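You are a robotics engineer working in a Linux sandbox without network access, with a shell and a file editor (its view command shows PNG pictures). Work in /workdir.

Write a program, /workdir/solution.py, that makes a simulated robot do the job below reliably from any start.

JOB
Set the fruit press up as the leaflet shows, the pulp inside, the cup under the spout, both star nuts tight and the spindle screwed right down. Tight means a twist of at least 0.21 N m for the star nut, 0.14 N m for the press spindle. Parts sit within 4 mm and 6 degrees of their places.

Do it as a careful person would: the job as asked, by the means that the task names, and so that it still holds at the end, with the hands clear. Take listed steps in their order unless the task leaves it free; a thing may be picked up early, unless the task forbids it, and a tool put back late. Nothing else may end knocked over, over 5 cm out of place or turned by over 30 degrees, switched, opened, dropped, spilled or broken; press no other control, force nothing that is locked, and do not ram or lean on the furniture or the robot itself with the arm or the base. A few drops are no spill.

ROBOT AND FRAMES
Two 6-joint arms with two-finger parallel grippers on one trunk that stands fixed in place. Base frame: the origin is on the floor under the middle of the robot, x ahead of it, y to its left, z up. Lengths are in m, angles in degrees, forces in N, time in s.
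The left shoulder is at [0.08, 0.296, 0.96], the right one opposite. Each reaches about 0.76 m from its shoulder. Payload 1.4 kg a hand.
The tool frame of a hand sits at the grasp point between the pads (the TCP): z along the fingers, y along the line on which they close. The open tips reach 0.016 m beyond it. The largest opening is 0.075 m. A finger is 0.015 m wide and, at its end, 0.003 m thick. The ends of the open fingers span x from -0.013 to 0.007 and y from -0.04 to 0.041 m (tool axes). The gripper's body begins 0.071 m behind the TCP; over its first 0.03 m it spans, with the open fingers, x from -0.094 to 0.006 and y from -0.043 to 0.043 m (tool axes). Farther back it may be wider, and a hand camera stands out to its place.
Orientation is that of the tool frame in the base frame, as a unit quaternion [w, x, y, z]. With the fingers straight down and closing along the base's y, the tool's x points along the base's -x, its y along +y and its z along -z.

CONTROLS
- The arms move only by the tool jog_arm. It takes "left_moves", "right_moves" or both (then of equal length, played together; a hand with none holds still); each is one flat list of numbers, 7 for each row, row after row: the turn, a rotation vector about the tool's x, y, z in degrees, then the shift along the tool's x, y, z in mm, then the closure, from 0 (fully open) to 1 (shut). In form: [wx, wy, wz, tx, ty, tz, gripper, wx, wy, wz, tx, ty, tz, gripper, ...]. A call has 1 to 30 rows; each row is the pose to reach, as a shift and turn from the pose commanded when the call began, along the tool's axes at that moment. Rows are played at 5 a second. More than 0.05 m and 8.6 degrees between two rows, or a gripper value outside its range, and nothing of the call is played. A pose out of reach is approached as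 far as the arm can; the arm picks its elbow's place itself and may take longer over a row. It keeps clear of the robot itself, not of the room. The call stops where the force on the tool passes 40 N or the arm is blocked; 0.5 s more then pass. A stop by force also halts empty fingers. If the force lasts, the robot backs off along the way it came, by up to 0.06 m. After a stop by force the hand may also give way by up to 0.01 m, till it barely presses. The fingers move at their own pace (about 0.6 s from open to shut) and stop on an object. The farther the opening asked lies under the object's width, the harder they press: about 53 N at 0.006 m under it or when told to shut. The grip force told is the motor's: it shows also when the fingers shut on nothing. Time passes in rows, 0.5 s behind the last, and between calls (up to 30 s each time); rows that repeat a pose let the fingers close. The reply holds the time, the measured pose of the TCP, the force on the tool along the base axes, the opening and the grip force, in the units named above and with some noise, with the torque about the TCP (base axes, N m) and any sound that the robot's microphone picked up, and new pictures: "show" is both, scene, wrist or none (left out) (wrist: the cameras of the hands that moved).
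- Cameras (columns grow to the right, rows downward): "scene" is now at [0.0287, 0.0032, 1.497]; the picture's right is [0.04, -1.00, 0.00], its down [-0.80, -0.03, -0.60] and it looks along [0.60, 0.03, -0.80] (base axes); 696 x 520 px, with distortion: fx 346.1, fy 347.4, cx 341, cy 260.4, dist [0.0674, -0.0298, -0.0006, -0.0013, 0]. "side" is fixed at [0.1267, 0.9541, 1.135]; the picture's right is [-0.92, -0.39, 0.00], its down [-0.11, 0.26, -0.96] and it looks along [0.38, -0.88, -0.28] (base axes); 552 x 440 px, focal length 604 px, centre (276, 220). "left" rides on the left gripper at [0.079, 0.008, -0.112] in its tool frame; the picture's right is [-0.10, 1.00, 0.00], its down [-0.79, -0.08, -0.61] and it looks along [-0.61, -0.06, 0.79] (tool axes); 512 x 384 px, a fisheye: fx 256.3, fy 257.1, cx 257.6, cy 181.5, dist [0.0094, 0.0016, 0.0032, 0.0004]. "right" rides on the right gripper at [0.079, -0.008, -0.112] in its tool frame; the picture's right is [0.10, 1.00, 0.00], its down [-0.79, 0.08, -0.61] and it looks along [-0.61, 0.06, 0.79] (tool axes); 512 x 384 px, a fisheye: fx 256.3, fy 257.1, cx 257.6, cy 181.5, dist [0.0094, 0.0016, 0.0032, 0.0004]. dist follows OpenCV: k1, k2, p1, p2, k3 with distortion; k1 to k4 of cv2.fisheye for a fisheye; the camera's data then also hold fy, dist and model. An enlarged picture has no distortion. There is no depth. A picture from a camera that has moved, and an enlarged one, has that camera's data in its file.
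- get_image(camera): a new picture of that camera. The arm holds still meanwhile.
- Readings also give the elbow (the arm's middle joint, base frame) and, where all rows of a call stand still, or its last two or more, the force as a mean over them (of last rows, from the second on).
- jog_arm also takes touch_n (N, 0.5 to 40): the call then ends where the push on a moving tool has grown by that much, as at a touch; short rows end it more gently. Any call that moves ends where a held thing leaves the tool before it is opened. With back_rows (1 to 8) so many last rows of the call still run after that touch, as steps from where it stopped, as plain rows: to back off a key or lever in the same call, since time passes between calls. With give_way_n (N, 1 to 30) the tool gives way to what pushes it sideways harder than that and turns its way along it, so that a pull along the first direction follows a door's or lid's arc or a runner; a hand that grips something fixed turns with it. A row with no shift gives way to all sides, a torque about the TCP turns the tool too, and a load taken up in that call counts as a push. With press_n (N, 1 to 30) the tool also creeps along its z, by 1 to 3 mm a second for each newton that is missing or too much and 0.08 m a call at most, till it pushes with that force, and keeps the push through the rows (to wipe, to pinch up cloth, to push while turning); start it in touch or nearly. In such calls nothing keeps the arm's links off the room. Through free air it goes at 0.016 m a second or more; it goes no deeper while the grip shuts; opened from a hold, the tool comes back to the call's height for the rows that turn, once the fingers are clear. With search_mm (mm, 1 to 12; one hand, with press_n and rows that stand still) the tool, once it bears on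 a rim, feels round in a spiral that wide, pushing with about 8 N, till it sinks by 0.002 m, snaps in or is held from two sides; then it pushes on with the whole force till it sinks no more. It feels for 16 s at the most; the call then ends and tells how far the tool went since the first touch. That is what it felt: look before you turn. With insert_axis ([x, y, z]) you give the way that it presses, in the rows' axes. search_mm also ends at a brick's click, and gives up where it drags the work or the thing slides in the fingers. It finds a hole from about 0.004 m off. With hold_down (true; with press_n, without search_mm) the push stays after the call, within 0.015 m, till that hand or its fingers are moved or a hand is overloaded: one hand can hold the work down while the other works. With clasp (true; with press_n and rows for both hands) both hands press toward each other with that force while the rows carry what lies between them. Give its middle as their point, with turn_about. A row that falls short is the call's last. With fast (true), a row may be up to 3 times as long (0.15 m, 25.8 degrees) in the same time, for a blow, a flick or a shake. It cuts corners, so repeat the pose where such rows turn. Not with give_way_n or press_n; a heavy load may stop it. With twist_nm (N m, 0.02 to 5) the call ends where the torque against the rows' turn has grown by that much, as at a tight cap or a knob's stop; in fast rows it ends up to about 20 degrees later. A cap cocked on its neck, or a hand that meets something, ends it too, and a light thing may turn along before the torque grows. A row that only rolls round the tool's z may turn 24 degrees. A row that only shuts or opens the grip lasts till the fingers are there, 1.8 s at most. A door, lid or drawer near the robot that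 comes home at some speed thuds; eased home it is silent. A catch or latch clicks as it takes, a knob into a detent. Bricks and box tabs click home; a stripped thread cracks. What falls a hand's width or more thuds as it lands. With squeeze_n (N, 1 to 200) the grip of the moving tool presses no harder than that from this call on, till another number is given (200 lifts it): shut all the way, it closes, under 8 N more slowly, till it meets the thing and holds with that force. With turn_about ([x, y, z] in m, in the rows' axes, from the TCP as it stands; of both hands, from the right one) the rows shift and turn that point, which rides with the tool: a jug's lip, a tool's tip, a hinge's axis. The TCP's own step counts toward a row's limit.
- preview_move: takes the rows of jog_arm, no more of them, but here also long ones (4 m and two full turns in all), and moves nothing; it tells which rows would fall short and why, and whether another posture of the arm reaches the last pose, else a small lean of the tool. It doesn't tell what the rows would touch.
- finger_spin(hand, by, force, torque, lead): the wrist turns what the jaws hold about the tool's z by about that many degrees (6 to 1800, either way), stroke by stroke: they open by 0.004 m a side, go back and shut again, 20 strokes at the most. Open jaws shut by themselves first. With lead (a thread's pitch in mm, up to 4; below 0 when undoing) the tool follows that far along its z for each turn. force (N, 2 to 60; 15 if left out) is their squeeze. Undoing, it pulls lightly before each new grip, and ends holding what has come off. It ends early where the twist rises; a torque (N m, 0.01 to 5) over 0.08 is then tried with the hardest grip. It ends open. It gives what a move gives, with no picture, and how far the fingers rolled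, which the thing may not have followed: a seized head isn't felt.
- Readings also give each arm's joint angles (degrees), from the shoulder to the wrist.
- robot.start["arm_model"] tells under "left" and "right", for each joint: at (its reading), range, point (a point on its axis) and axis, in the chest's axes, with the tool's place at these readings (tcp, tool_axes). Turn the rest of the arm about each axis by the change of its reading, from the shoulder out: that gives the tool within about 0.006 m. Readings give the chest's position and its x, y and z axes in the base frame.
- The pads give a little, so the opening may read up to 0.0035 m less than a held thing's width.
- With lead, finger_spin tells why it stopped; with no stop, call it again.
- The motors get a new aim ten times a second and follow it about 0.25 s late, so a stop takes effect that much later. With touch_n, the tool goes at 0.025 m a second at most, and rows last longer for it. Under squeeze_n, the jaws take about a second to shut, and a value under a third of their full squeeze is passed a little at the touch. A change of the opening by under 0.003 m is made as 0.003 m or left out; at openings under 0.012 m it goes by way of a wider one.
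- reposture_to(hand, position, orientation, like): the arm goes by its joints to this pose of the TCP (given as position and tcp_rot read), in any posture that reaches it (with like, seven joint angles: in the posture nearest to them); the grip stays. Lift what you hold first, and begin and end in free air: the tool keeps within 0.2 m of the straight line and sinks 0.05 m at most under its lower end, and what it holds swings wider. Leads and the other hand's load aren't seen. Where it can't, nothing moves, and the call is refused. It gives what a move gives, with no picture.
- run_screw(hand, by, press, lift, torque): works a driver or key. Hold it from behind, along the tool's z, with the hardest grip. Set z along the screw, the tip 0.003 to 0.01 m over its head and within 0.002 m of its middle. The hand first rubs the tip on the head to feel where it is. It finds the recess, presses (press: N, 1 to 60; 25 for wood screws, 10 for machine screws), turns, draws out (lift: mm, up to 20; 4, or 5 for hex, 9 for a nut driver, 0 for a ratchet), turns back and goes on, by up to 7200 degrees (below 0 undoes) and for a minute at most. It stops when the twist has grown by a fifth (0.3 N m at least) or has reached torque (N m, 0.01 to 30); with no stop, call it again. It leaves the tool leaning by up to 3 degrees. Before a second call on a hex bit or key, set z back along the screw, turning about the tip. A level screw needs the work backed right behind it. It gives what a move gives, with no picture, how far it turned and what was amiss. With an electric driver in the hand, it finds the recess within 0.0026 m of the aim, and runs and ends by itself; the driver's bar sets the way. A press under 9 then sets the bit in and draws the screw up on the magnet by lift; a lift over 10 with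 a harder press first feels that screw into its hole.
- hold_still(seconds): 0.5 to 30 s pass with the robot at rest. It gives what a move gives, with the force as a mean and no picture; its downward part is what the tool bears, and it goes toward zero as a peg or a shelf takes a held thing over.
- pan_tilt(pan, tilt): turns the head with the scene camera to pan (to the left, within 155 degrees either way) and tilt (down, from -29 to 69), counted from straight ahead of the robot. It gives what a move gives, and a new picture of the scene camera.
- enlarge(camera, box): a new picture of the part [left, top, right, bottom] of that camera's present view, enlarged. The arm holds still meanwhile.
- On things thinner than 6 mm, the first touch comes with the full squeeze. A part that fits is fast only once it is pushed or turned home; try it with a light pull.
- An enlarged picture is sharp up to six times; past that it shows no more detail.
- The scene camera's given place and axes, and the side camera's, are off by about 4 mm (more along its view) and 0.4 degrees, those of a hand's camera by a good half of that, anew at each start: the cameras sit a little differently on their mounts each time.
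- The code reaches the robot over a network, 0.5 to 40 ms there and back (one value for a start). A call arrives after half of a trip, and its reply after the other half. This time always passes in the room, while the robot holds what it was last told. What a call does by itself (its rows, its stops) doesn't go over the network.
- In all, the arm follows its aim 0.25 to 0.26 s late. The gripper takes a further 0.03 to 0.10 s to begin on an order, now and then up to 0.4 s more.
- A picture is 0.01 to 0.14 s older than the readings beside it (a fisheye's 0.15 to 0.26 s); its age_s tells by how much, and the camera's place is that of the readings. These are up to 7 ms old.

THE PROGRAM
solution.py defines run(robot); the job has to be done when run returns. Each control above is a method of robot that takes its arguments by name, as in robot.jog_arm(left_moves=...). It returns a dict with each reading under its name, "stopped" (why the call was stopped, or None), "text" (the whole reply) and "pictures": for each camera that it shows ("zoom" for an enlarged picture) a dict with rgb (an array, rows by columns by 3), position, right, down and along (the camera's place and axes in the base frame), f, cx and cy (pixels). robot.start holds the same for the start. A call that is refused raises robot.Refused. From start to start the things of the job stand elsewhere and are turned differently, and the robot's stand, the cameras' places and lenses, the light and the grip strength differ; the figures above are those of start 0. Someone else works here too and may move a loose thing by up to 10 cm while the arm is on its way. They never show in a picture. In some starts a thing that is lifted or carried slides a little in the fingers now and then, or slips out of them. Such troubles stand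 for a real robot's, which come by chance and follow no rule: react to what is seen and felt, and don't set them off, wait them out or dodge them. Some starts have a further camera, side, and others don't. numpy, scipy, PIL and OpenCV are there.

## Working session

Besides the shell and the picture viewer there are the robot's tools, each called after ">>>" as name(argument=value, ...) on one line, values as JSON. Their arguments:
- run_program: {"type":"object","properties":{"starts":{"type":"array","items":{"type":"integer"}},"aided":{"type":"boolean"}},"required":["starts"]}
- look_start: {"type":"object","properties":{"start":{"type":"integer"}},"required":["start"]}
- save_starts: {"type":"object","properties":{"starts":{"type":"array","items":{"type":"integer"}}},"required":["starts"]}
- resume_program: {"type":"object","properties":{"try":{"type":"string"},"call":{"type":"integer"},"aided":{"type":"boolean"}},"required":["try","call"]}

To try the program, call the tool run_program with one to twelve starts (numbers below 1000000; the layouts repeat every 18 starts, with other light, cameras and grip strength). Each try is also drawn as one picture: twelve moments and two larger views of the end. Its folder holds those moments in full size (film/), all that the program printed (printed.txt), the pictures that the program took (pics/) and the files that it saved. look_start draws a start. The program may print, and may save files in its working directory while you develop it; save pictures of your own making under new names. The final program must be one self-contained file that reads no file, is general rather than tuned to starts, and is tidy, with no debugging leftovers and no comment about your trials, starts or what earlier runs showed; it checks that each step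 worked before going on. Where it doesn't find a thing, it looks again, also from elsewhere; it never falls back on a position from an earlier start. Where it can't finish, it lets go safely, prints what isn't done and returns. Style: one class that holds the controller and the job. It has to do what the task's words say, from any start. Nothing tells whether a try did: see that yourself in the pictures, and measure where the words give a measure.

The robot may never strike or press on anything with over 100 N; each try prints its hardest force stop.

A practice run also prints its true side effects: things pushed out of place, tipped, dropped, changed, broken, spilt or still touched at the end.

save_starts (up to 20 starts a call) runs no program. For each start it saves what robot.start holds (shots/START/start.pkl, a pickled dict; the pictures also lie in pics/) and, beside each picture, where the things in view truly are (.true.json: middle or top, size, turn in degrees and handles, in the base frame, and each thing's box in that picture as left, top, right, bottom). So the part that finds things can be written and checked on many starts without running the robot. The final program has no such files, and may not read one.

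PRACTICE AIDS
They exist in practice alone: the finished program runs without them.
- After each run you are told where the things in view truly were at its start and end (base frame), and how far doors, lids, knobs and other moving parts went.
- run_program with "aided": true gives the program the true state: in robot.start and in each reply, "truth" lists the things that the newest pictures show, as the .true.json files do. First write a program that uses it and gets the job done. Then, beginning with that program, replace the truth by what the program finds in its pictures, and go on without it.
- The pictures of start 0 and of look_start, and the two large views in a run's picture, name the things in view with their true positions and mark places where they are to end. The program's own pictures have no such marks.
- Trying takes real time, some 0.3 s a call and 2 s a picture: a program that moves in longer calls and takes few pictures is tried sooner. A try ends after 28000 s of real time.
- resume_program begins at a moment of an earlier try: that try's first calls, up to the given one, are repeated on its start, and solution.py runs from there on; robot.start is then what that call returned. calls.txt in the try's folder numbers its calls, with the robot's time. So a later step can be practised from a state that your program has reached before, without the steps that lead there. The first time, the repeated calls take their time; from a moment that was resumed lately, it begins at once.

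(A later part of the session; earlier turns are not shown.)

View /workdir/runs/044_start62/film.png

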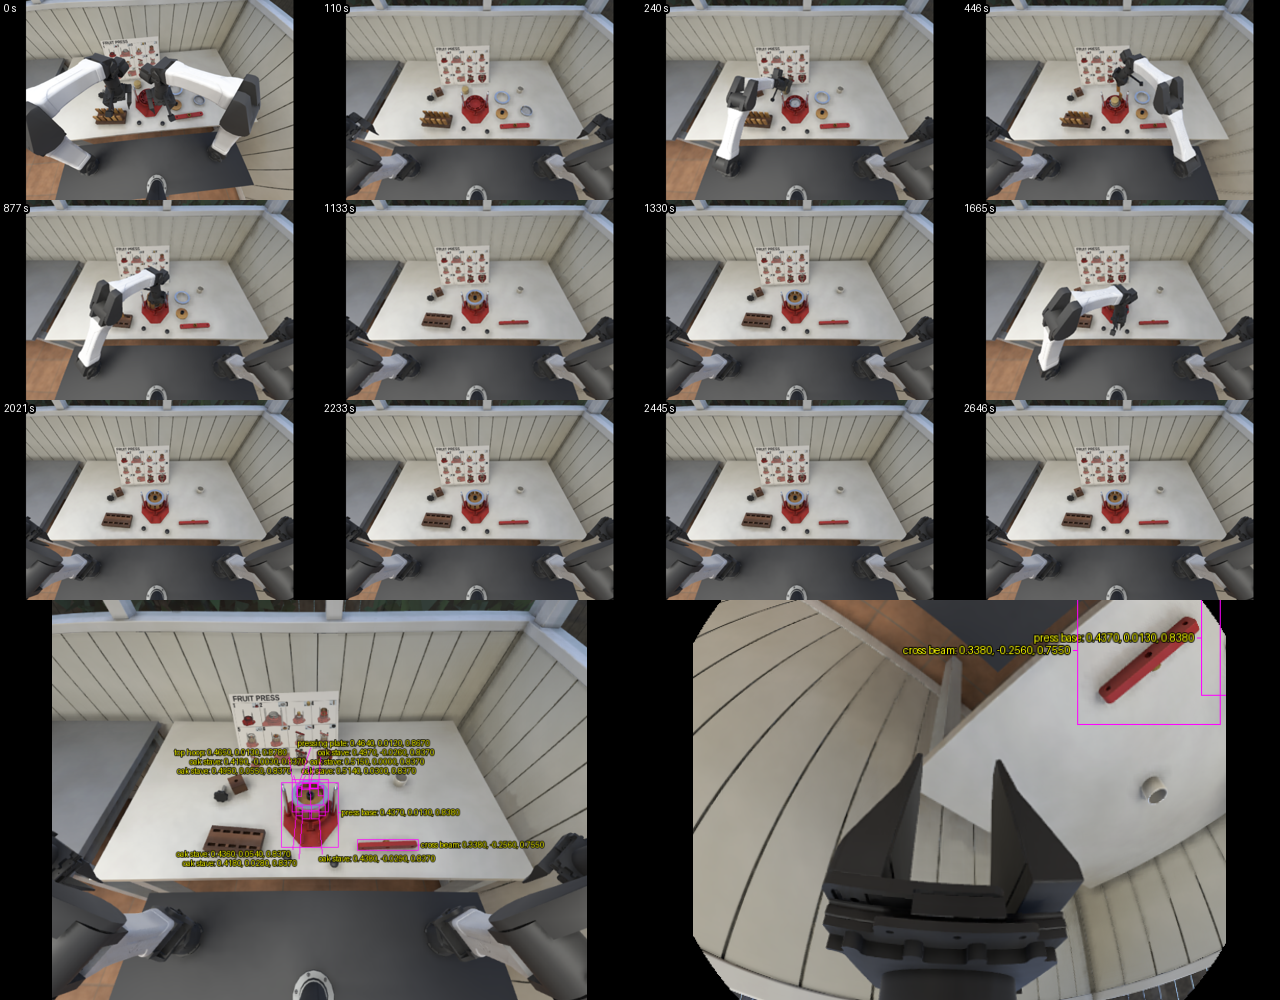

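View /workdir/runs/044_start69/film.png

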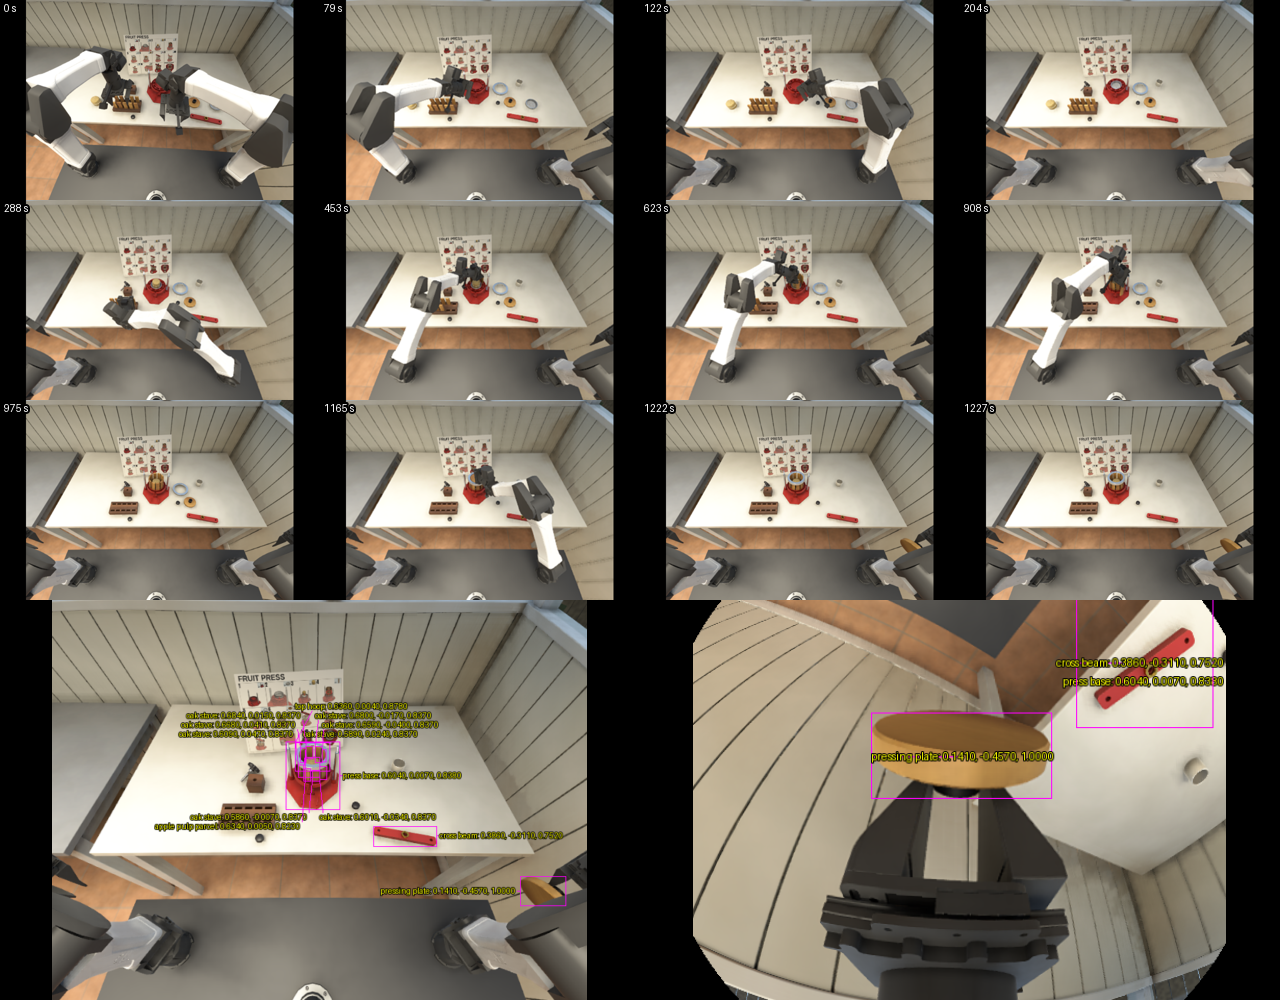

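```bash
cd /workdir; cp -r src old/src_044; cat src/k_job.py src/c_parts.py
```

```text
    # ------------------------------------------------------------ the job

    def draw_back(self):
        """Takes the hands out of whatever they are in, and parks them."""
        for h in HANDS:
            if not self.parked(h):
                if not self.carried(h) and self.opening[h] == 0:
                    self.set_opening(h, min(self.gap(h) + 14, FULL_OPENING))
                self.withdraw(h, 40)
                self.park(h)

    def persist(self, attempt, *args):
        """Repeats an attempt until it tells that it is done; after a mishap the hands draw back and the press is measured anew."""
        troubled = False
        for _ in range(TRIES):
            try:
                if troubled:
                    self.draw_back()
                    self.find_base()
                troubled = False
                if attempt(*args):
                    return
            except RuntimeError as trouble:
                print(f"Trying again: {trouble}.")
                troubled = True
        raise RuntimeError("too many attempts have failed")

    def sits_on(self, name, target):
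        return name in self.seated and np.allclose(self.seated[name][:2, 3], target["pose"][:2, 3])

    def advance(self, name, target):
        """Takes a thing one move nearer to the target, and screws it down if it has a thread. Tells whether that is done."""
        if not self.held and not self.sits_on(name, target):
            if self.whole(name) not in self.place:
                self.find(self.whole(name))
            if self.is_at(name, target):
                self.note_seated(name, target)
            else:
                self.take(name, *self.choose(name, target))
        if self.held:
            self.put_down()
        if self.sits_on(name, target) and kind_of(name) in THREADS:
            self.screw(name)
        return self.sits_on(name, target)

    def prepare(self):
        if not self.racked:
            self.survey()
        for h in HANDS:
            self.calibrate(h)
        if "rack" not in self.place:
            self.find("rack")
        return True

    def centre(self, name, target):
        """Advances a thing that nothing guides, and checks it from above. If it is off the middle, it is taken up again a few times."""
        if not self.advance(name, target):
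            return False
        self.park(*HANDS)
        self.find_base()
        fit = self.measure(self.picture("scene", self.bounds(name, margin=0.03)), name, self.place[name], doubt((4, 4, 0.3), 0.5))
        off = norm((fit["frame"] - self.place[name])[:2, 3]) / MM
        if fit["share"] < 0.5 or off < 2.8 or sum(taken == name for taken, _, _ in self.tried) > 3:
            return True
        del self.seated[name]
        self.put(name, fit["frame"])
        self.take(name, *self.choose(name, target))
        return False

    def fit_staves(self):
        for slot in self.slot_order():
            plan = self.easiest("stave", self.takes(*self.racked), slot)
            self.persist(self.advance, plan["name"] if plan else next(iter(self.racked)), slot)

    def fit_spindle(self):
        """The spindle's heading needs a closer look than the head's before a grip is chosen."""
        self.forget("spindle")
        self.persist(self.advance, "spindle", SEATS["spindle"])

    def present_spout(self):
        """Tells whether a hand can set the cup under the spout. If none can, the press is drawn round a little by a post."""
        if any(way and way["effort"] < 2.5 for h in HANDS for way in self.ways_to_put(h, "cup", SEATS["cup"], GRIPS["cup"])):
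            return True
        base = self.place["base"]
        h = min(HANDS, key=lambda h: norm(self.shoulder[h] - self.place.get("cup", base)[:3, 3]))
        side = np.sign(apply(inv(base), self.shoulder[h])[1])
        post, options = np.array([0, side * POST_Y, 85]), []
        bases = [base @ shift(y=-side * SWIVEL_PIVOT) @ spun(2, side * a) @ shift(y=side * SWIVEL_PIVOT) for a in np.linspace(0, SWIVEL, 24)]
        for grip in grips(post, range(0, 360, 10), range(54, 85, 6), 14, 34):
            tools = [frame(apply(B, post * MM) - apply(base, post * MM)) @ base @ grip["pose"] for B in bases]
            ends = np.array([[tools[k] @ shift(z=-40), tools[k]] for k in (0, -1)])
            effort = self.efforts(h, ends[:1], np.array([34])) + self.efforts(h, ends[1:], np.array([34]), ["base", *self.seated])
            options.append((effort[0] + abs((base @ grip["pose"])[:3, 2] @ base[:3, 0]), grip, tools))
        effort, grip, tools = min(options, key=lambda option: option[0])
        if effort == np.inf:
            raise RuntimeError("neither the spout nor a post is within reach")
        self.opening[h] = grip["opening"]
        self.go(h, self.joints_at(h, tools[0] @ shift(z=-40)))
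        self.glide(h, tools[0], 6)
        if self.grasp(h, grip, 15):
            self.play(h, self.joints_at(h, tools), 3, free=False)
            self.put_base(frame((self.tool(h) - tools[-1])[:3, 3] * [1, 1, 0]) @ bases[-1])
            self.loosen_base(6.0, 4.0)
            self.set_opening(h, grip["opening"])
        self.glide(h, self.tool(h) @ shift(z=-40), 6, free=False)
        self.park(h)
        self.find_base()
        return False

    def fit_cup(self):
        self.persist(self.present_spout)
        self.persist(self.advance, "cup", SEATS["cup"])

    def steps(self):
        def fitting(name, target=None, attempt=self.advance):
            return functools.partial(self.persist, attempt, name, target or SEATS[name])

        return [("finding the parts", functools.partial(self.persist, self.prepare)), ("the strainer", fitting("strainer")),
                ("the pulp", fitting("parcel", attempt=self.centre)), ("the staves", self.fit_staves), ("the hoop", fitting("hoop")),
                ("the pressing plate", fitting("plate")), ("the cross beam", fitting("beam")),
                ("the first star nut", fitting("nut0", STUDS[0])), ("the second star nut", fitting("nut1", STUDS[1])),
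                ("the spindle", self.fit_spindle), ("the cup", self.fit_cup)]

    def let_go(self):
        """Sets down what is held and takes the hands away."""
        self.draw_back()
        if self.held:
            self.held["stops"] = self.spots(self.held["name"])
            self.put_down()
            self.draw_back()

    def run(self):
        steps = self.steps()
        try:
            while steps:
                steps[0][1]()
                steps.pop(0)
        except Exception as trouble:
            print(f"Stopped: {trouble}. Not done: {', '.join(name for name, _ in steps)}.")
        else:
            print("The press is set up.")
        try:
            self.let_go()
        except Exception as trouble:
            print(f"The hands are not clear: {trouble}.")


def run(robot):
    FruitPress(robot).run()


# ---------------------------------------------------------------- the parts (mm)

POST_Y, POST_SHOULDER, STUD_TOP = 86.4, 168.0, 197.0
RING_TOP, SLOT_RADIUS, WELL_FLOOR = 69.3, 50.7, 52.0
STAVE_WIDTH, STAVE_THICKNESS, STAVE_LENGTH = 24.0, 9.0, 90.0
RACK_POCKETS = [shift(x, y, 6) for y in (-26, 26) for x in (-72, -36, 0, 36, 72)]
RACK_TOP, BLOCK_TOP = 25.0, 48.0
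SPINDLE_THREAD, SPINDLE_COLLAR, KNOB_BOTTOM, KNOB_TOP, KNOB_RADIUS = 41.7, 56.6, 68.5, 83.6, 26.5


def base_shape():
    foot = [(-74, -60), (-46, -104), (46, -104), (134, -34), (134, 34), (46, 104), (-46, 104), (-74, 60)]
    edges = [slab(foot, 0, 4.6, RED, 6, 6), circle(72, 64.7, SHADE)[3:-2], circle(68, 64.7, LIGHT, (1, 0))[3:-2],
             circle(72, 47.3, LIGHT, (0, 1))[3:-2], outline(decagon(42.4), RING_TOP, LIGHT, -1, 2),
             outline(decagon(59.6), RING_TOP, LIGHT, 1, 2), outline(oblong(71.3, 74.3, -16, 16), 12.9, LIGHT, 1, 1)]
    edges += [outline(np.array(oblong(46, 55.5, -12.4, 12.4)) @ spun(2, 18 + 36 * k)[:2, :2].T, RING_TOP, LIGHT, -1, 2)
              for k in range(10)]
    solids = [prism(foot, 0, 4.6), tube(72, 47.3, WELL_FLOOR), tube(72, 47.3, 64.7, 68), tube(59.6, 47.3, RING_TOP, 44),
              prism(oblong(60, 90, -10, 10), 47.3, 63), tube(24, 0, 47.3)]
    barrels = []
    for s in (1, -1):
        at, rail = (0, s * POST_Y), oblong(84, 124, s * 29 - 2, s * 29 + 2)
        edges += [circle(7, POST_SHOULDER, ANY, at=at)[::2], circle(3.3, STUD_TOP, ANY, at=at)[::2], outline(rail, 12.9, LIGHT, 1, 1)]
        barrels += [(*at, 7, 120, 160, ANY), (*at, 4, 176, 192, ANY)]
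        solids += [tube(7, 0, POST_SHOULDER, 0, at), tube(4, 0, STUD_TOP, 0, at), tube(11, 0, 20, 0, at), prism(rail, 0, 12.9)]
    rim = np.vstack([np.linspace(a, b, 5)[:-1] for a, b, _ in sides(foot, 3)])
    return shape(edges, barrels, solids, [(RED, around(64, 62), rim * [0.92, 0.92, 1])], [rim * [1.09, 1.09, 1]], 360, 220)


def stave_shape():
    """The ends are chamfered."""
    section = oblong(-STAVE_WIDTH / 2, STAVE_WIDTH / 2, -STAVE_THICKNESS / 2, STAVE_THICKNESS / 2)
    edges, walls = [], sides(section, 0)
    for (a, b, n), (_, _, m) in zip(walls, walls[1:] + walls[:1]):
        edges.append(line(b + 3 * UP, b + (STAVE_LENGTH - 3) * UP, -n - m, WOOD, (n, m), 5))
        ends, bevel, step = np.array([a, b]) - np.outer([-1.8, 1.8], unit(b - a)), unit(n - UP), norm(b - a) ** 0.5 / 4.5
        edges += [line(*(ends + 1.5 * UP), UP - n, WOOD, (n, bevel), step), line(*(ends - 1.5 * n), UP - n, WOOD, (bevel, -UP), step)]
        edges += [line(*(ends + STAVE_LENGTH * UP - 1.5 * d), -n - UP, ANY, step=norm(b - a) / 7) for d in (n, UP)]
    return shape(edges, [], [prism(section, 0.6, STAVE_LENGTH - 0.6)], [(WOOD, points([0, -8, 8], [0], [45, 8, 26, 64, 82]))],
                 [points([-19, 19], [0], [15, 45, 75]), points([0], [0], [-8, 98])], 180, 92, 0.45)


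def rack_shape(filled):
    """The rack with a stave in each of the pockets listed."""
    body, stave = oblong(-96.2, 96.2, -46, 46), SHAPES["stave"]["edges"][::2]
    edges, solids = [slab(body, 0, RACK_TOP, BROWN, 3, 5)], [prism(body, 0, RACK_TOP)]
    inside = [(BROWN, points([-90, 90], [0, -38, 38], [20]), points([-54, -18, 18, 54], [-40, 40], [20]))]
    for k in filled:
        x, y, z = RACK_POCKETS[k][:3, 3] / MM
        edges.append(stave[stave[:, 2] > 0.02] + np.r_[RACK_POCKETS[k][:3, 3], np.zeros(13)])
        solids.append(prism(oblong(x - 12, x + 12, y - 4.5, y + 4.5), z, z + STAVE_LENGTH - 0.6))
        inside.append((WOOD, points([x], [y], [55, 88])))
    return shape(edges, [], solids, inside, [points([-110, 110], [-30, 0, 30], [12]), points([-70, 0, 70], [-58, 58], [12])], 360, 150)


def spindle_shape():
    middle, neck = (KNOB_BOTTOM + KNOB_TOP) / 2, SPINDLE_COLLAR + 5.2
    out, lobe = around(1, 0, n=56), np.arange(56)[:, None] * 16 * math.pi / 56
    radius = KNOB_RADIUS - 1.83 * (1 + np.cos(lobe))
    along = unit(radius * np.cross(UP, out) + 8 * 1.83 * np.sin(lobe) * out)
    n = np.cross(along, UP)
    knob = []
    for z, cap in ((KNOB_BOTTOM, -UP), (KNOB_TOP, UP)):
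        rim, bevel = radius * out + z * UP, unit(n + cap)
        knob += [edge_rows(rim - 1.4 * cap, along, -bevel, ANY, (n, bevel)), edge_rows(rim - 1.4 * n, along, -bevel, ANY, (bevel, cap))]
    return shape([*knob, circle(3.2, 0.3, ANY, cap=-1)[::2], circle(10, SPINDLE_COLLAR, ANY, cap=-1), circle(10, neck, ANY)],
                 [(0, 0, 5.15, 4, SPINDLE_THREAD, ANY), (0, 0, 9.6, neck + 1, KNOB_BOTTOM, DARK)],
                 [tube(5, 0.5, SPINDLE_COLLAR), tube(9.3, SPINDLE_COLLAR, KNOB_BOTTOM), tube(24.6, KNOB_BOTTOM + 1, KNOB_TOP - 1)],
                 [(DARK, points([0], [0], [middle]), around(19, KNOB_BOTTOM + 3), around(19, KNOB_TOP - 3))],
                 [points([0], [-34, 34], [middle]), points([0], [-26, 26], [KNOB_BOTTOM - 14, KNOB_TOP + 12])], 0, 88, 0.6, (0, 15, 30))


def nut_shape():
    """A knob with a domed top, on a round hub that tells its size best."""
    out = around(1, 0, n=24)
    dome = [edge_rows(around(r, z, n=24), np.cross(UP, out), -UP, ANY, (unit(out * a + UP), unit(out * b + UP)))
            for r, z, a, b in ((4.1, 18.1, 0.08, 0.24), (8.2, 17.1, 0.24, 0.4))]
    return shape([circle(14.4, 15.4, ANY), circle(14.4, 15.4, DARK, cap=1), circle(12.3, 15.4, ANY), circle(14.3, 5.4, DARK, cap=-1),
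                  circle(9.7, 0, DARK, cap=-1), *dome], [(0, 0, 14.4, 6.5, 14.5, DARK), *[(0, 0, 9.7, z, z + 3, DARK) for z in (0.2, 1, 1.8)]],
                 [tube(14.4, 5.4, 15.4), tube(9.7, 0, 15.4), tube(8, 0, 17.2)],
                 [(DARK, points([0], [0], [10]), around(11.5, 10, n=12))], [around(24, 9), around(31, 9)], 0, 23, 0.35)


def beam_shape():
    bar = oblong(-102, 102, -15, 15)
    edges = [slab(bar, 0, 16, RED, 5), circle(12, 24, WOOD), circle(6.1, 24, WOOD, (1, 0))]
    edges += [circle(4.4, 16, LIGHT, (1, 0), (s * POST_Y, 0)) for s in (1, -1)]
    return shape(edges, [], [prism(bar, 0, 16), tube(12, 0, 24)],
                 [(RED, points([-30, 30, -60, 60, -96, 96], [-10, 10], [14])), (WOOD, around(9, 24, n=4))],
                 [points([-80, -30, 30, 80], [-26, 26], [8]), points([-113, 113], [-8, 8], [8])], 180, 106)


def block_shape():
    body = oblong(-28, 28, -28, 28)
    return shape([slab(body, 0, BLOCK_TOP, BROWN), circle(6.4, BLOCK_TOP, LIGHT, (1, 0))], [], [prism(body, 0, BLOCK_TOP)],
                 [(BROWN, points([-22, 22], [-22, 22], [BLOCK_TOP - 3, 4]), around(14, BLOCK_TOP, n=4))], [around(48, 26)], 90, 68)


SHAPES = {
    "base": base_shape(), "stave": stave_shape(), "spindle": spindle_shape(), "beam": beam_shape(), "block": block_shape(), "nut": nut_shape(),
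    "strainer": shape([circle(40.9, 18, ANY), circle(37.8, 18, ANY), circle(41.4, 0, ANY, cap=-1), circle(32, 4, ANY)], [],
                      [tube(41.5, 0, 18, 37.5), tube(41.5, 0, 4)],
                      [(GREY, around(12, 4, n=6), around(26, 5), around(37, 12))], [around(53, 9)], 0, 46),
    "parcel": shape([circle(26.1, 53.8, ANY, cap=1), circle(27.1, 2.7, ANY, cap=-1), circle(29.6, 26.2, LIGHT, (0, 1)), circle(29.6, 29.1, LIGHT, (0, -1))],
                    [(0, 0, 29.3, z, z + 11, ANY) for z in (13, 32)], [tube(27, 0, 54), tube(29.3, 9, 46)],
                    [(WOOD, points([0], [0], [54, 42]), around(23, 52), around(23, 4))], [around(50, 27)], 0, 62, 1.3),
    "hoop": shape([circle(62.5, 16, ANY), circle(47, 16, ANY), circle(62.5, 0, GREY, cap=-1), circle(47, 12.5, ANY)], [],
                  [tube(62.5, 0, 16, 58.5), tube(62.5, 12.5, 16, 47)],
                  [(GREY, around(52, 16, n=18), around(59, 16, n=18))], [around(25, 8), around(74, 8)], 0, 66),
    "plate": shape([circle(44.5, 13, WOOD, cap=1), circle(44.5, 0, WOOD, cap=-1), circle(12.8, 34, ANY), circle(8.7, 34, ANY),
                    circle(12.8, 13, DARK, cap=-1)], [(0, 0, 12.8, 15, 32, DARK)], [tube(44.5, 0, 13), tube(12.8, 0, 34)],
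                   [(WOOD, around(39, 12, n=16)), (DARK, around(6, 30, n=6))], [around(55, 6)], 0, 48),
    "cup": shape([circle(26, 38.6, ANY, cap=1), circle(23, 38.9, ANY), circle(25.7, 0.5, ANY, cap=-1), circle(23, 3, ANY)],
                 [(0, 0, 26, 4, 35, ANY)], [tube(26, 0, 39.4, 23), tube(26, 0, 3)],
                 [(SHADE, points([0], [0], [40]), around(9, 40, n=6), around(18, 40))], [around(44, 20)], 0, 48),
}
SHAPES["rack"] = rack_shape([])

# The least score, of 2 at best, at which a search believes in a thing; small dark or grey things have lookalikes.
BELIEF = {"cup": 1.55, "nut": 1.5, "stave": 1.35}


def kind_of(name):
    return name.rstrip("0123456789")


def on_side(height, length):
    return shift(z=height) @ spun(0, 90) @ shift(z=-length / 2)


# How things lie on the table: the spindle on its knob, and on its tip unless it leans on something; others upright until they fall.
SPINDLE_SLOPE = math.degrees(math.atan2(KNOB_RADIUS - 4.9, KNOB_BOTTOM - 1.5))
RESTS = {"spindle": [spun(1, slope - 90) @ shift(KNOB_RADIUS, 0, -KNOB_BOTTOM - 1) for slope in (SPINDLE_SLOPE, 2)]}
FALLS = {"stave": [on_side(STAVE_THICKNESS / 2, STAVE_LENGTH)], "parcel": [on_side(29.3, 54)], "cup": [on_side(26, 39.4)]}
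END_OVER_END = shift(z=STAVE_LENGTH) @ spun(0, 180)


# ---------------------------------------------------------------- how the parts are held and where they go

PAD = np.array([-2.0, 0.0, 10.0])


def grips(point, yaws, tilts, width, opening, cost=0.0, roll=0.0, wobble=(0.8, 2.5, 0.8)):
    """Ways to hold a thing with the pads' ends at a point of it.

    Each has the tool's frame in the thing's, the jaws' widths, and by how many degrees the thing may turn about the tool's axes.
    """
    return [{"pose": shift(*point) @ spun(0, roll) @ hand_frame((0, 0, 0), yaw, tilt) @ shift(*-PAD), "width": width,
             "opening": opening, "cost": cost + min(1.0, (tilt / 100) ** 2), "wobble": wobble} for yaw in yaws for tilt in tilts]


def wall_grips(radius, z, width, opening, cost=0.0, flare=0.0):
    return [g for s in (1, -1) for g in grips((0, s * radius, z), [0], TILTS, width, opening, cost, -s * flare, (2.5, 2.5, 0.8))]


def stave_grips(z, yaw, width, opening, cost=0.0):
    return grips((0, 0, z), [yaw], TILTS, width, opening, cost, wobble=(0.6, 1.2, 0.8) if yaw else (0.35, 1.2, 0.35))


TILTS = range(-24, 73, 6)
GRIPS = {
    "strainer": wall_grips(38.3, 16.5, 7.5, 18, flare=10),
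    "parcel": grips((0, 0, 34), [0], TILTS, 59, 75),
    "stave": stave_grips(72, 0, 9, 20) + stave_grips(79, 0, 9, 17, 0.3) + stave_grips(76, 90, 24, 30, 0.4) + stave_grips(86, 90, 24, 30, 0.8),
    "hoop": wall_grips(54.7, 13, 15.5, 32),
    "plate": grips((0, 0, 24), [0], TILTS, 25.5, 40),
    "beam": (grips((0, 0, 10.5), [0], TILTS, 30, 46) + [g for x in (25, -25) for g in grips((x, 0, 10.5), [0], TILTS, 30, 46, 0.3)]
             + grips((0, 0, 26), [60, 90, 120], TILTS, 24, 38, 1.5)),
    "nut": grips((0, 0, 12.5), [0], [*TILTS, -30, -36], 29, 45),
    "spindle": (grips((0, 0, 75), [0], [*range(-24, 127, 6), *range(-120, -24, 12)], 53, 68)
                + [dict(g, pose=g["pose"] @ spun(2, a), cost=2.0) for g in grips((-18.5, 0, 76), [0], [90], 15, 28) for a in (90, -90)]
                + [g for z in (22, 42) for g in grips((0, 0, z), [0], [*range(54, 163, 12), *range(-162, -53, 12)], 10, 24, 0.5)]),
    "cup": grips((0, 0, 28), [0], TILTS, 52, 66) + wall_grips(24.5, 33, 3, 15, 0.5),
}
FALLEN_GRIPS = {"stave": grips((0, -4.5, 74), [90], range(42, 109, 6), 24, 38) + grips((0, 4.5, 74), [90], range(-72, -41, 6), 24, 38),
                "parcel": grips((0, 0, 34), [0], range(-72, 109, 6), 59, 75),
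                "cup": grips((0, 0, 26), [0], range(-72, 109, 6), 52, 66)}
SQUEEZE = {"parcel": 6, "cup": 15, "strainer": 25}
WEIGHT = {"beam": 1.8, "parcel": 1.2, "spindle": 0.8, "hoop": 0.85, "plate": 0.55, "strainer": 0.5, "cup": 0.3, "stave": 0.2, "nut": 0.2}


def seat(pose, entry, play, approaches, drops=(0,), slide=0.0, rock=0.0):
    """A part's place on the base.

    entry is the height over it where the part meets its guide (0 if it has none), and play the room that it has there. It comes by one
    of the approaches, each a list of shifts from its place, and may be let go at one of the heights drops. With slide
    it goes down so far out along x, and is then pushed in. While it feels for its guide it is turned to and fro by rock.
    """
    return {"pose": pose, "entry": entry, "play": play, "approaches": approaches, "drops": drops, "slide": slide, "rock": rock}


def from_above(height):
    return [[(0, 0, height)]]


SLOT_FLOOR, PULP_FLOOR, BUSH_TOP = WELL_FLOOR, WELL_FLOOR + 4, POST_SHOULDER + 24
SLOTS = [seat(spun(2, 36 * k - 72) @ shift(0, SLOT_RADIUS, SLOT_FLOOR), RING_TOP - SLOT_FLOOR, 0.6,
              [[(0, 28, 36), (0, 0, 27)], [(0, 0, 100)]], (0, 6, 11), rock=3.0) for k in range(10)]
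STUDS = [seat(shift(0, s * POST_Y, STUD_TOP - 6), 6, 0.7, from_above(25)) for s in (1, -1)]
SEATS = {
    "strainer": seat(shift(z=WELL_FLOOR), RING_TOP - WELL_FLOOR, 0.6, from_above(35), (10, 12.5)),
    "parcel": seat(shift(z=PULP_FLOOR), 0, 1.0, [[(0, 0, 35), (0, 0, 16)]], (3,)),
    "hoop": seat(shift(z=SLOT_FLOOR + STAVE_LENGTH - 12.5), 12.5, 0.7, from_above(30), (7,)),
    "plate": seat(shift(z=PULP_FLOOR + 54), SLOT_FLOOR + STAVE_LENGTH + 3.5 - PULP_FLOOR - 54, 0.7, from_above(54), (0, 6)),
    "beam": seat(shift(z=POST_SHOULDER) @ spun(2, 90), STUD_TOP - POST_SHOULDER, 0.5, from_above(44), (0, 8), rock=1.0),
    "spindle": seat(shift(z=BUSH_TOP - SPINDLE_THREAD), SPINDLE_THREAD, 0.7, from_above(62), (0, 10)),
    "cup": seat(shift(100.5, 0, 4.6), 8.3, 1.0, [[(42, 0, 30)]], slide=27),
}
# Drawn by one post, the press turns about a point so far toward the other one; this is how far it is turned at a time.
SWIVEL_PIVOT, SWIVEL = 65.0, 28.0
# The height at which a screwed part is right down, its pitch, and the twist that it is given (N m).
THREADS = {"nut": (POST_SHOULDER + 16, 1.25, 0.35), "spindle": (BUSH_TOP - SPINDLE_COLLAR, 2.0, 0.265)}
```

```bash
cd /workdir; cat src/i_handle.py
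```

```text
    # ------------------------------------------------------------ taking and putting

    def close(self, h, squeeze):
        """Shuts the jaws until they stand still; gives their gap."""
        self.opening[h] = 0.0
        for _ in range(6):
            before = self.gap(h)
            self.send(h, [self.aim[h]] * 2, squeeze_n=squeeze)
            if self.last[h + "_grasp_force"] > 0.6 * min(squeeze, 30) or abs(self.gap(h) - before) < 0.2:
                break
        return self.gap(h)

    def grasp(self, h, grip, squeeze):
        """Shuts the jaws. Tells whether they hold something as wide as the grip expects; if not, they open again."""
        if max(-5, -0.7 * grip["width"]) < self.close(h, squeeze) - grip["width"] < 4.5:
            return True
        self.set_opening(h, grip["opening"])
        return False

    def lose(self, name, why):
        """Gives up a thing's place, so that it will be looked for."""
        self.trace(name, self.place[name])
        self.forget(name)
        raise RuntimeError(f"the {name} {why}")

    def look_at(self, h, name):
        """Measures a thing with the hand's camera; one that is not where it was thought to be is given up."""
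        whole = self.whole(name)
        pic = self.picture(h, np.vstack([self.bounds(name, margin=0.025), self.bounds(whole)]))
        if name in self.seated:
            self.sight_base(pic)
        lever = (self.place[whole][:3, 3] - self.bounds(whole).mean(0)) * [1, 1, 0]
        fit = self.measure(pic, whole, self.place[whole], doubt((5, 5, 2), (0.4, 0.4, 2.5), lever=lever) / (1 + 8 * (name in self.seated)))
        if fit["share"] < 0.45:
            self.lose(whole, "is not where it was")
        self.put(whole, fit["frame"])

    def reach_around(self, h, name, grip):
        """Brings the open jaws down around a thing, to the tool frame grip in the thing's own. Gives the pads' miss."""
        pads = shift(*PAD)
        self.go(h, self.joints_at(h, self.above(self.place[name] @ grip, HOVER)))
        for attempt in range(3):
            self.look_at(h, name)
            goal = self.place[name] @ grip
            over = min(HOVER - 10, 10 + (self.bounds(name)[:, 2].max() - (goal @ pads)[2, 3]) / MM)
            self.glide(h, self.above(goal, over), 9)
            self.settle(h, self.above(goal, over) @ pads, spread((2, 2, 3), 2.5), pads, 3)
            self.glide(h, goal, 6, free=False)
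            if (self.tool(h) @ pads)[2, 3] - (goal @ pads)[2, 3] < (4 + 2 * attempt) * MM:
                self.settle(h, goal @ pads, spread((1.5, 1.5, 1.2), 2), pads, 3)
                return inv(self.tool(h) @ pads) @ goal @ pads
            self.glide(h, self.above(goal, HOVER), 9)
        self.lose(name, "is in the fingers' way")

    def take(self, name, plan, stop):
        """Takes a thing up as planned, in order to bring it to stop."""
        h, grip = plan["hand"], plan["grip"]
        self.opening[h] = grip["opening"]
        self.tried.append((name, h, grip["pose"]))
        miss = self.reach_around(h, name, plan["take"] @ grip["pose"])
        if not self.grasp(h, grip, SQUEEZE.get(kind_of(name), 40)):
            self.lose(name, "is not between the fingers")
        held_at = shift(*PAD) @ frame(miss[:3, 3] * [1, 0, 1], rot(rotvec(miss) * [0, 1, 0])) @ inv(grip["pose"] @ shift(*PAD))
        self.held = {"name": name, "hand": h, "weight": WEIGHT[kind_of(name)], "gap": self.gap(h), "opening": grip["opening"],
                     "wobble": np.array(grip["wobble"]), "grip": held_at, "share": 0.0,
                     "stops": itertools.chain([stop, stop], self.spots(name))}
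        self.held["doubt"] = self.slip((1.5, 1.0, 1.5), 1.0)
        self.trace(name, self.place[name])
        self.trace(name, self.target_frame(stop))
        self.forget(name)
        self.glide(h, self.above(self.tool(h), HOVER), 10, rest=0, free=False)

    def held_frame(self):
        return self.tool(self.held["hand"]) @ self.held["grip"]

    def slip(self, mm, wobbles):
        """The doubt, in the tool's axes, about a held thing that may have shifted and rocked so much between the pads."""
        return doubt(mm, wobbles * self.held["wobble"], lever=self.held["grip"][:3, 3] - PAD * MM)

    def measure_held(self, pic):
        """Improves what is known of how the thing is held. One that does not fit there may have slid down or tipped."""
        held, tool = self.held, self.tool(self.held["hand"])
        axes = np.kron(np.eye(2), tool[:3, :3])
        fit = self.measure(pic, held["name"], self.held_frame(), axes @ held["doubt"] @ axes.T)
        if fit["share"] < 0.85:
            down = np.r_[tool[2, :3] * [1, 0, 1], 0, 0, 0] * 5 * MM
            wide = held["doubt"] + np.outer(down, down) + self.slip((1.5, 0.3, 1.5), np.array([1, 4, 1]))
            slid = self.measure(pic, held["name"], self.held_frame(), axes @ wide @ axes.T)
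            fit = slid if quality(slid) > quality(fit) + 0.1 else fit
        if fit["share"] > max(0.4, held["share"] - 0.15):
            held["grip"], held["doubt"], held["share"] = inv(tool) @ fit["frame"], axes.T @ fit["doubt"] @ axes, fit["share"]
        held["doubt"], held["share"] = held["doubt"] + self.slip(0.25, 0.2), held["share"] - 0.08

    def picture_with_press(self, h, name, T):
        return self.picture(h, np.vstack([self.bounds(name, T, 0.008), apply(self.place["base"], around(0.062, RING_TOP * MM))]))

    def look_in_hand(self, with_press):
        """Measures the held thing, and the press if that is where it goes, in one picture."""
        h, name = self.held["hand"], self.held["name"]
        if with_press:
            pic = self.picture_with_press(h, name, self.held_frame())
            if not self.sight_base(pic) and not self.sight_base(self.picture(h, self.bounds("base"))):
                raise RuntimeError("the press is not where it was")
            pic["frame"] = self.camera_at(pic, self.cal)
        else:
            pic = self.picture(h, self.bounds(name, self.held_frame(), 0.008))
        self.measure_held(pic)

    def barest_posture(self, h, goal):
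        """The posture on the way to goal in which the least clutter shows behind the held thing."""
        path, outline = self.route(h, goal), self.bounds(self.held["name"], self.held["grip"], 0.006)[::4]
        things = [(self.shape_of(n)["solids"], T, -4 * MM) for n, T in self.place.items()] + [([PLATFORM], np.eye(4), 0.0)]
        behind = self.camera_place[h] + 6 * (outline - self.camera_place[h])
        bare = [unblocked(apply(T, behind), apply(T, self.camera_place[h]), things).mean() for T in self.tools_at(h, path)]
        return path[np.argmax(bare + np.linspace(0, 0.05, len(path)))]

    def seen_inside(self, home, entry):
        """Tells whether a picture shows the held thing within its guide, which ends at the frame home."""
        pic = self.picture_with_press(self.held["hand"], self.held["name"], self.held_frame())
        base = self.measure(pic, "base", self.place["base"], doubt(2, 0.5))
        part = self.measure(pic, self.held["name"], self.held_frame(), doubt((1, 1, 2), 1.5))
        off = gap_to(home, self.place["base"] @ inv(base["frame"]) @ part["frame"])[:3] / MM
        return min(base["share"], part["share"]) > 0.4 and off[2] < entry - 4.2 and norm(off[:2]) < 2.5

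    def lower(self, target, plan):
        """Brings the held thing into its place.

        The camera is least sure along its line of sight, so a thing that does not enter is offered again along that line.
        """
        h, name = self.held["hand"], self.held["name"]
        entry, inside, on_press = target["entry"], max(plan["drop"], target["entry"] - 6), not target.get("loose")

        def part_at(*offset):
            return self.beside(target, offset) @ plan["put"]

        def tool_at(*offset):
            return part_at(*offset) @ inv(self.held["grip"])

        def short_of(z):
            miss = (self.held_frame() - part_at(*spot, z))[:3, 3] / MM
            if norm(miss[:2]) > 6:
                raise RuntimeError(f"the {name} has caught on something")
            return miss[2]

        def sinks_to(z, slack):
            self.glide(h, tool_at(*spot, z), 4, free=False, press=0.5)
            return short_of(z) < slack or self.seen_inside(part_at(target["slide"], 0, 0), entry)

        def start():
            Q = self.joints_at(h, [raised(tool_at(*plan["approach"][0]), mm) for mm in (16, 8, 0)])
            return Q[np.argmax(self.clearance(h, Q, self.gap(h), carried=self.carried(h)) + (self.room_in_joints(h, Q) - 4).clip(max=0) / 100)]

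        self.go(h, self.barest_posture(h, start()))
        self.look_in_hand(False)
        self.go(h, start())
        self.look_in_hand(on_press)
        for offset in plan["approach"][1:]:
            self.glide(h, tool_at(*offset), 7, rest=0)
        sight = unit(apply(inv(self.target_frame(target)) @ tool_at(0, 0, 0), self.camera_place[h])[:2])
        tolerance = spread((target["play"], target["play"], 1.2), (1.2, 1.2, 1.5 if self.shape_of(name)["period"] else 20))
        for attempt, along in enumerate((0, 0, 1.8, -1.8, 3.4, -3.4)):
            spot = sight * along + (target["slide"], 0)
            self.glide(h, tool_at(*spot, entry + 3), 7)
            self.look_in_hand(on_press)
            self.settle(h, part_at(*spot, entry + 3), tolerance, self.held["grip"])
            short_of(entry + 3)
            if not entry:
                self.settle(h, part_at(*spot, plan["drop"] or -0.5), tolerance, self.held["grip"], 3)
                return
            entered = sinks_to(inside, 1.8)
            if not entered and attempt:
                circle = [part_at(*p) @ spun(2, target["rock"] * (-1) ** (k // 2)) @ inv(self.held["grip"])
                          for k, p in enumerate(around(1.8, inside - 2, spot, 12))]
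                self.play(h, self.joints_at(h, circle), free=False, press=1.0)
                entered = sinks_to(inside, 1.8)
            if entered and (inside == plan["drop"] or sinks_to(plan["drop"], 2.5)):
                if target["slide"]:
                    self.glide(h, tool_at(-1.5, 0, 0), 3, free=False, press=0.5)
                return
            self.loosen_base()
            self.held["doubt"] = self.held["doubt"] + self.slip((0.7, 0.2, 0.7), 0.8)
        raise RuntimeError(f"the {name} does not go in")

    def release(self, T):
        """Lets the held thing go, which then is expected at T, and draws the hand back."""
        h, name, opening = self.held["hand"], self.held["name"], self.held["opening"]
        self.place[name], self.held = T, None
        self.set_opening(h, opening)
        self.withdraw(h)

    def withdraw(self, h, height=30):
        """Takes the hand straight up, or back along its fingers where that leaves more room."""
        T = self.tool(h)
        ways = [raised(T, height), raised(T, height / 2) @ shift(z=-height / 2), T @ shift(z=-height), raised(T, height / 3), T]
        for goal in ways:
            path = self.line_to(h, goal, 9)
            clear = self.clearance(h, [self.joints(h), *path], self.opening[h] or self.gap(h), carried=self.carried(h))
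            if self.room_in_joints(h, path).min() > 0 and clear[1:].min() > min(clear[0], 0) - 1.5 * MM:
                self.play(h, path, 3)
                return

    def is_at(self, name, target):
        """A screwed part may have gone down its thread already."""
        off = gap_to(self.target_frame(target), self.place[name])[:3] / MM
        if kind_of(name) in THREADS:
            off[2] -= np.clip(off[2], THREADS[kind_of(name)][0] - target["pose"][2, 3] / MM, 0)
        return norm(off) < 3.5 and lean(self.place[name]) < 5

    def sits(self, h, name, target):
        """Looks whether a thing just let go is in its place."""
        pic = self.picture_with_press(h, name, self.place[name])
        self.loosen_base()
        self.sight_base(pic)
        return self.sight(pic, name, self.target_frame(target), 0.45) and self.is_at(name, target)

    def note_seated(self, name, target):
        sunk = (self.target_frame(target) - self.place[name])[2, 3] / MM - 1.5 if kind_of(name) in THREADS else 0
        self.seated[name] = raised(target["pose"], -max(0, sunk))
        self.put_base(self.place["base"])

    def put_down(self):
        """Brings the held thing to the stop that it was taken for; when that has failed twice, to a free spot."""
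        h, name = self.held["hand"], self.held["name"]
        for stop in self.held["stops"]:
            plan = self.way_to_put_held(stop)
            if plan:
                break
        else:
            raise RuntimeError(f"there is no room to put the {name} down")
        self.lower(stop, plan)
        self.release(self.target_frame(stop))
        if not stop.get("loose"):
            if not self.sits(h, name, stop):
                self.forget(name)
                raise RuntimeError(f"the {name} is not seen in its place")
            self.note_seated(name, stop)
```

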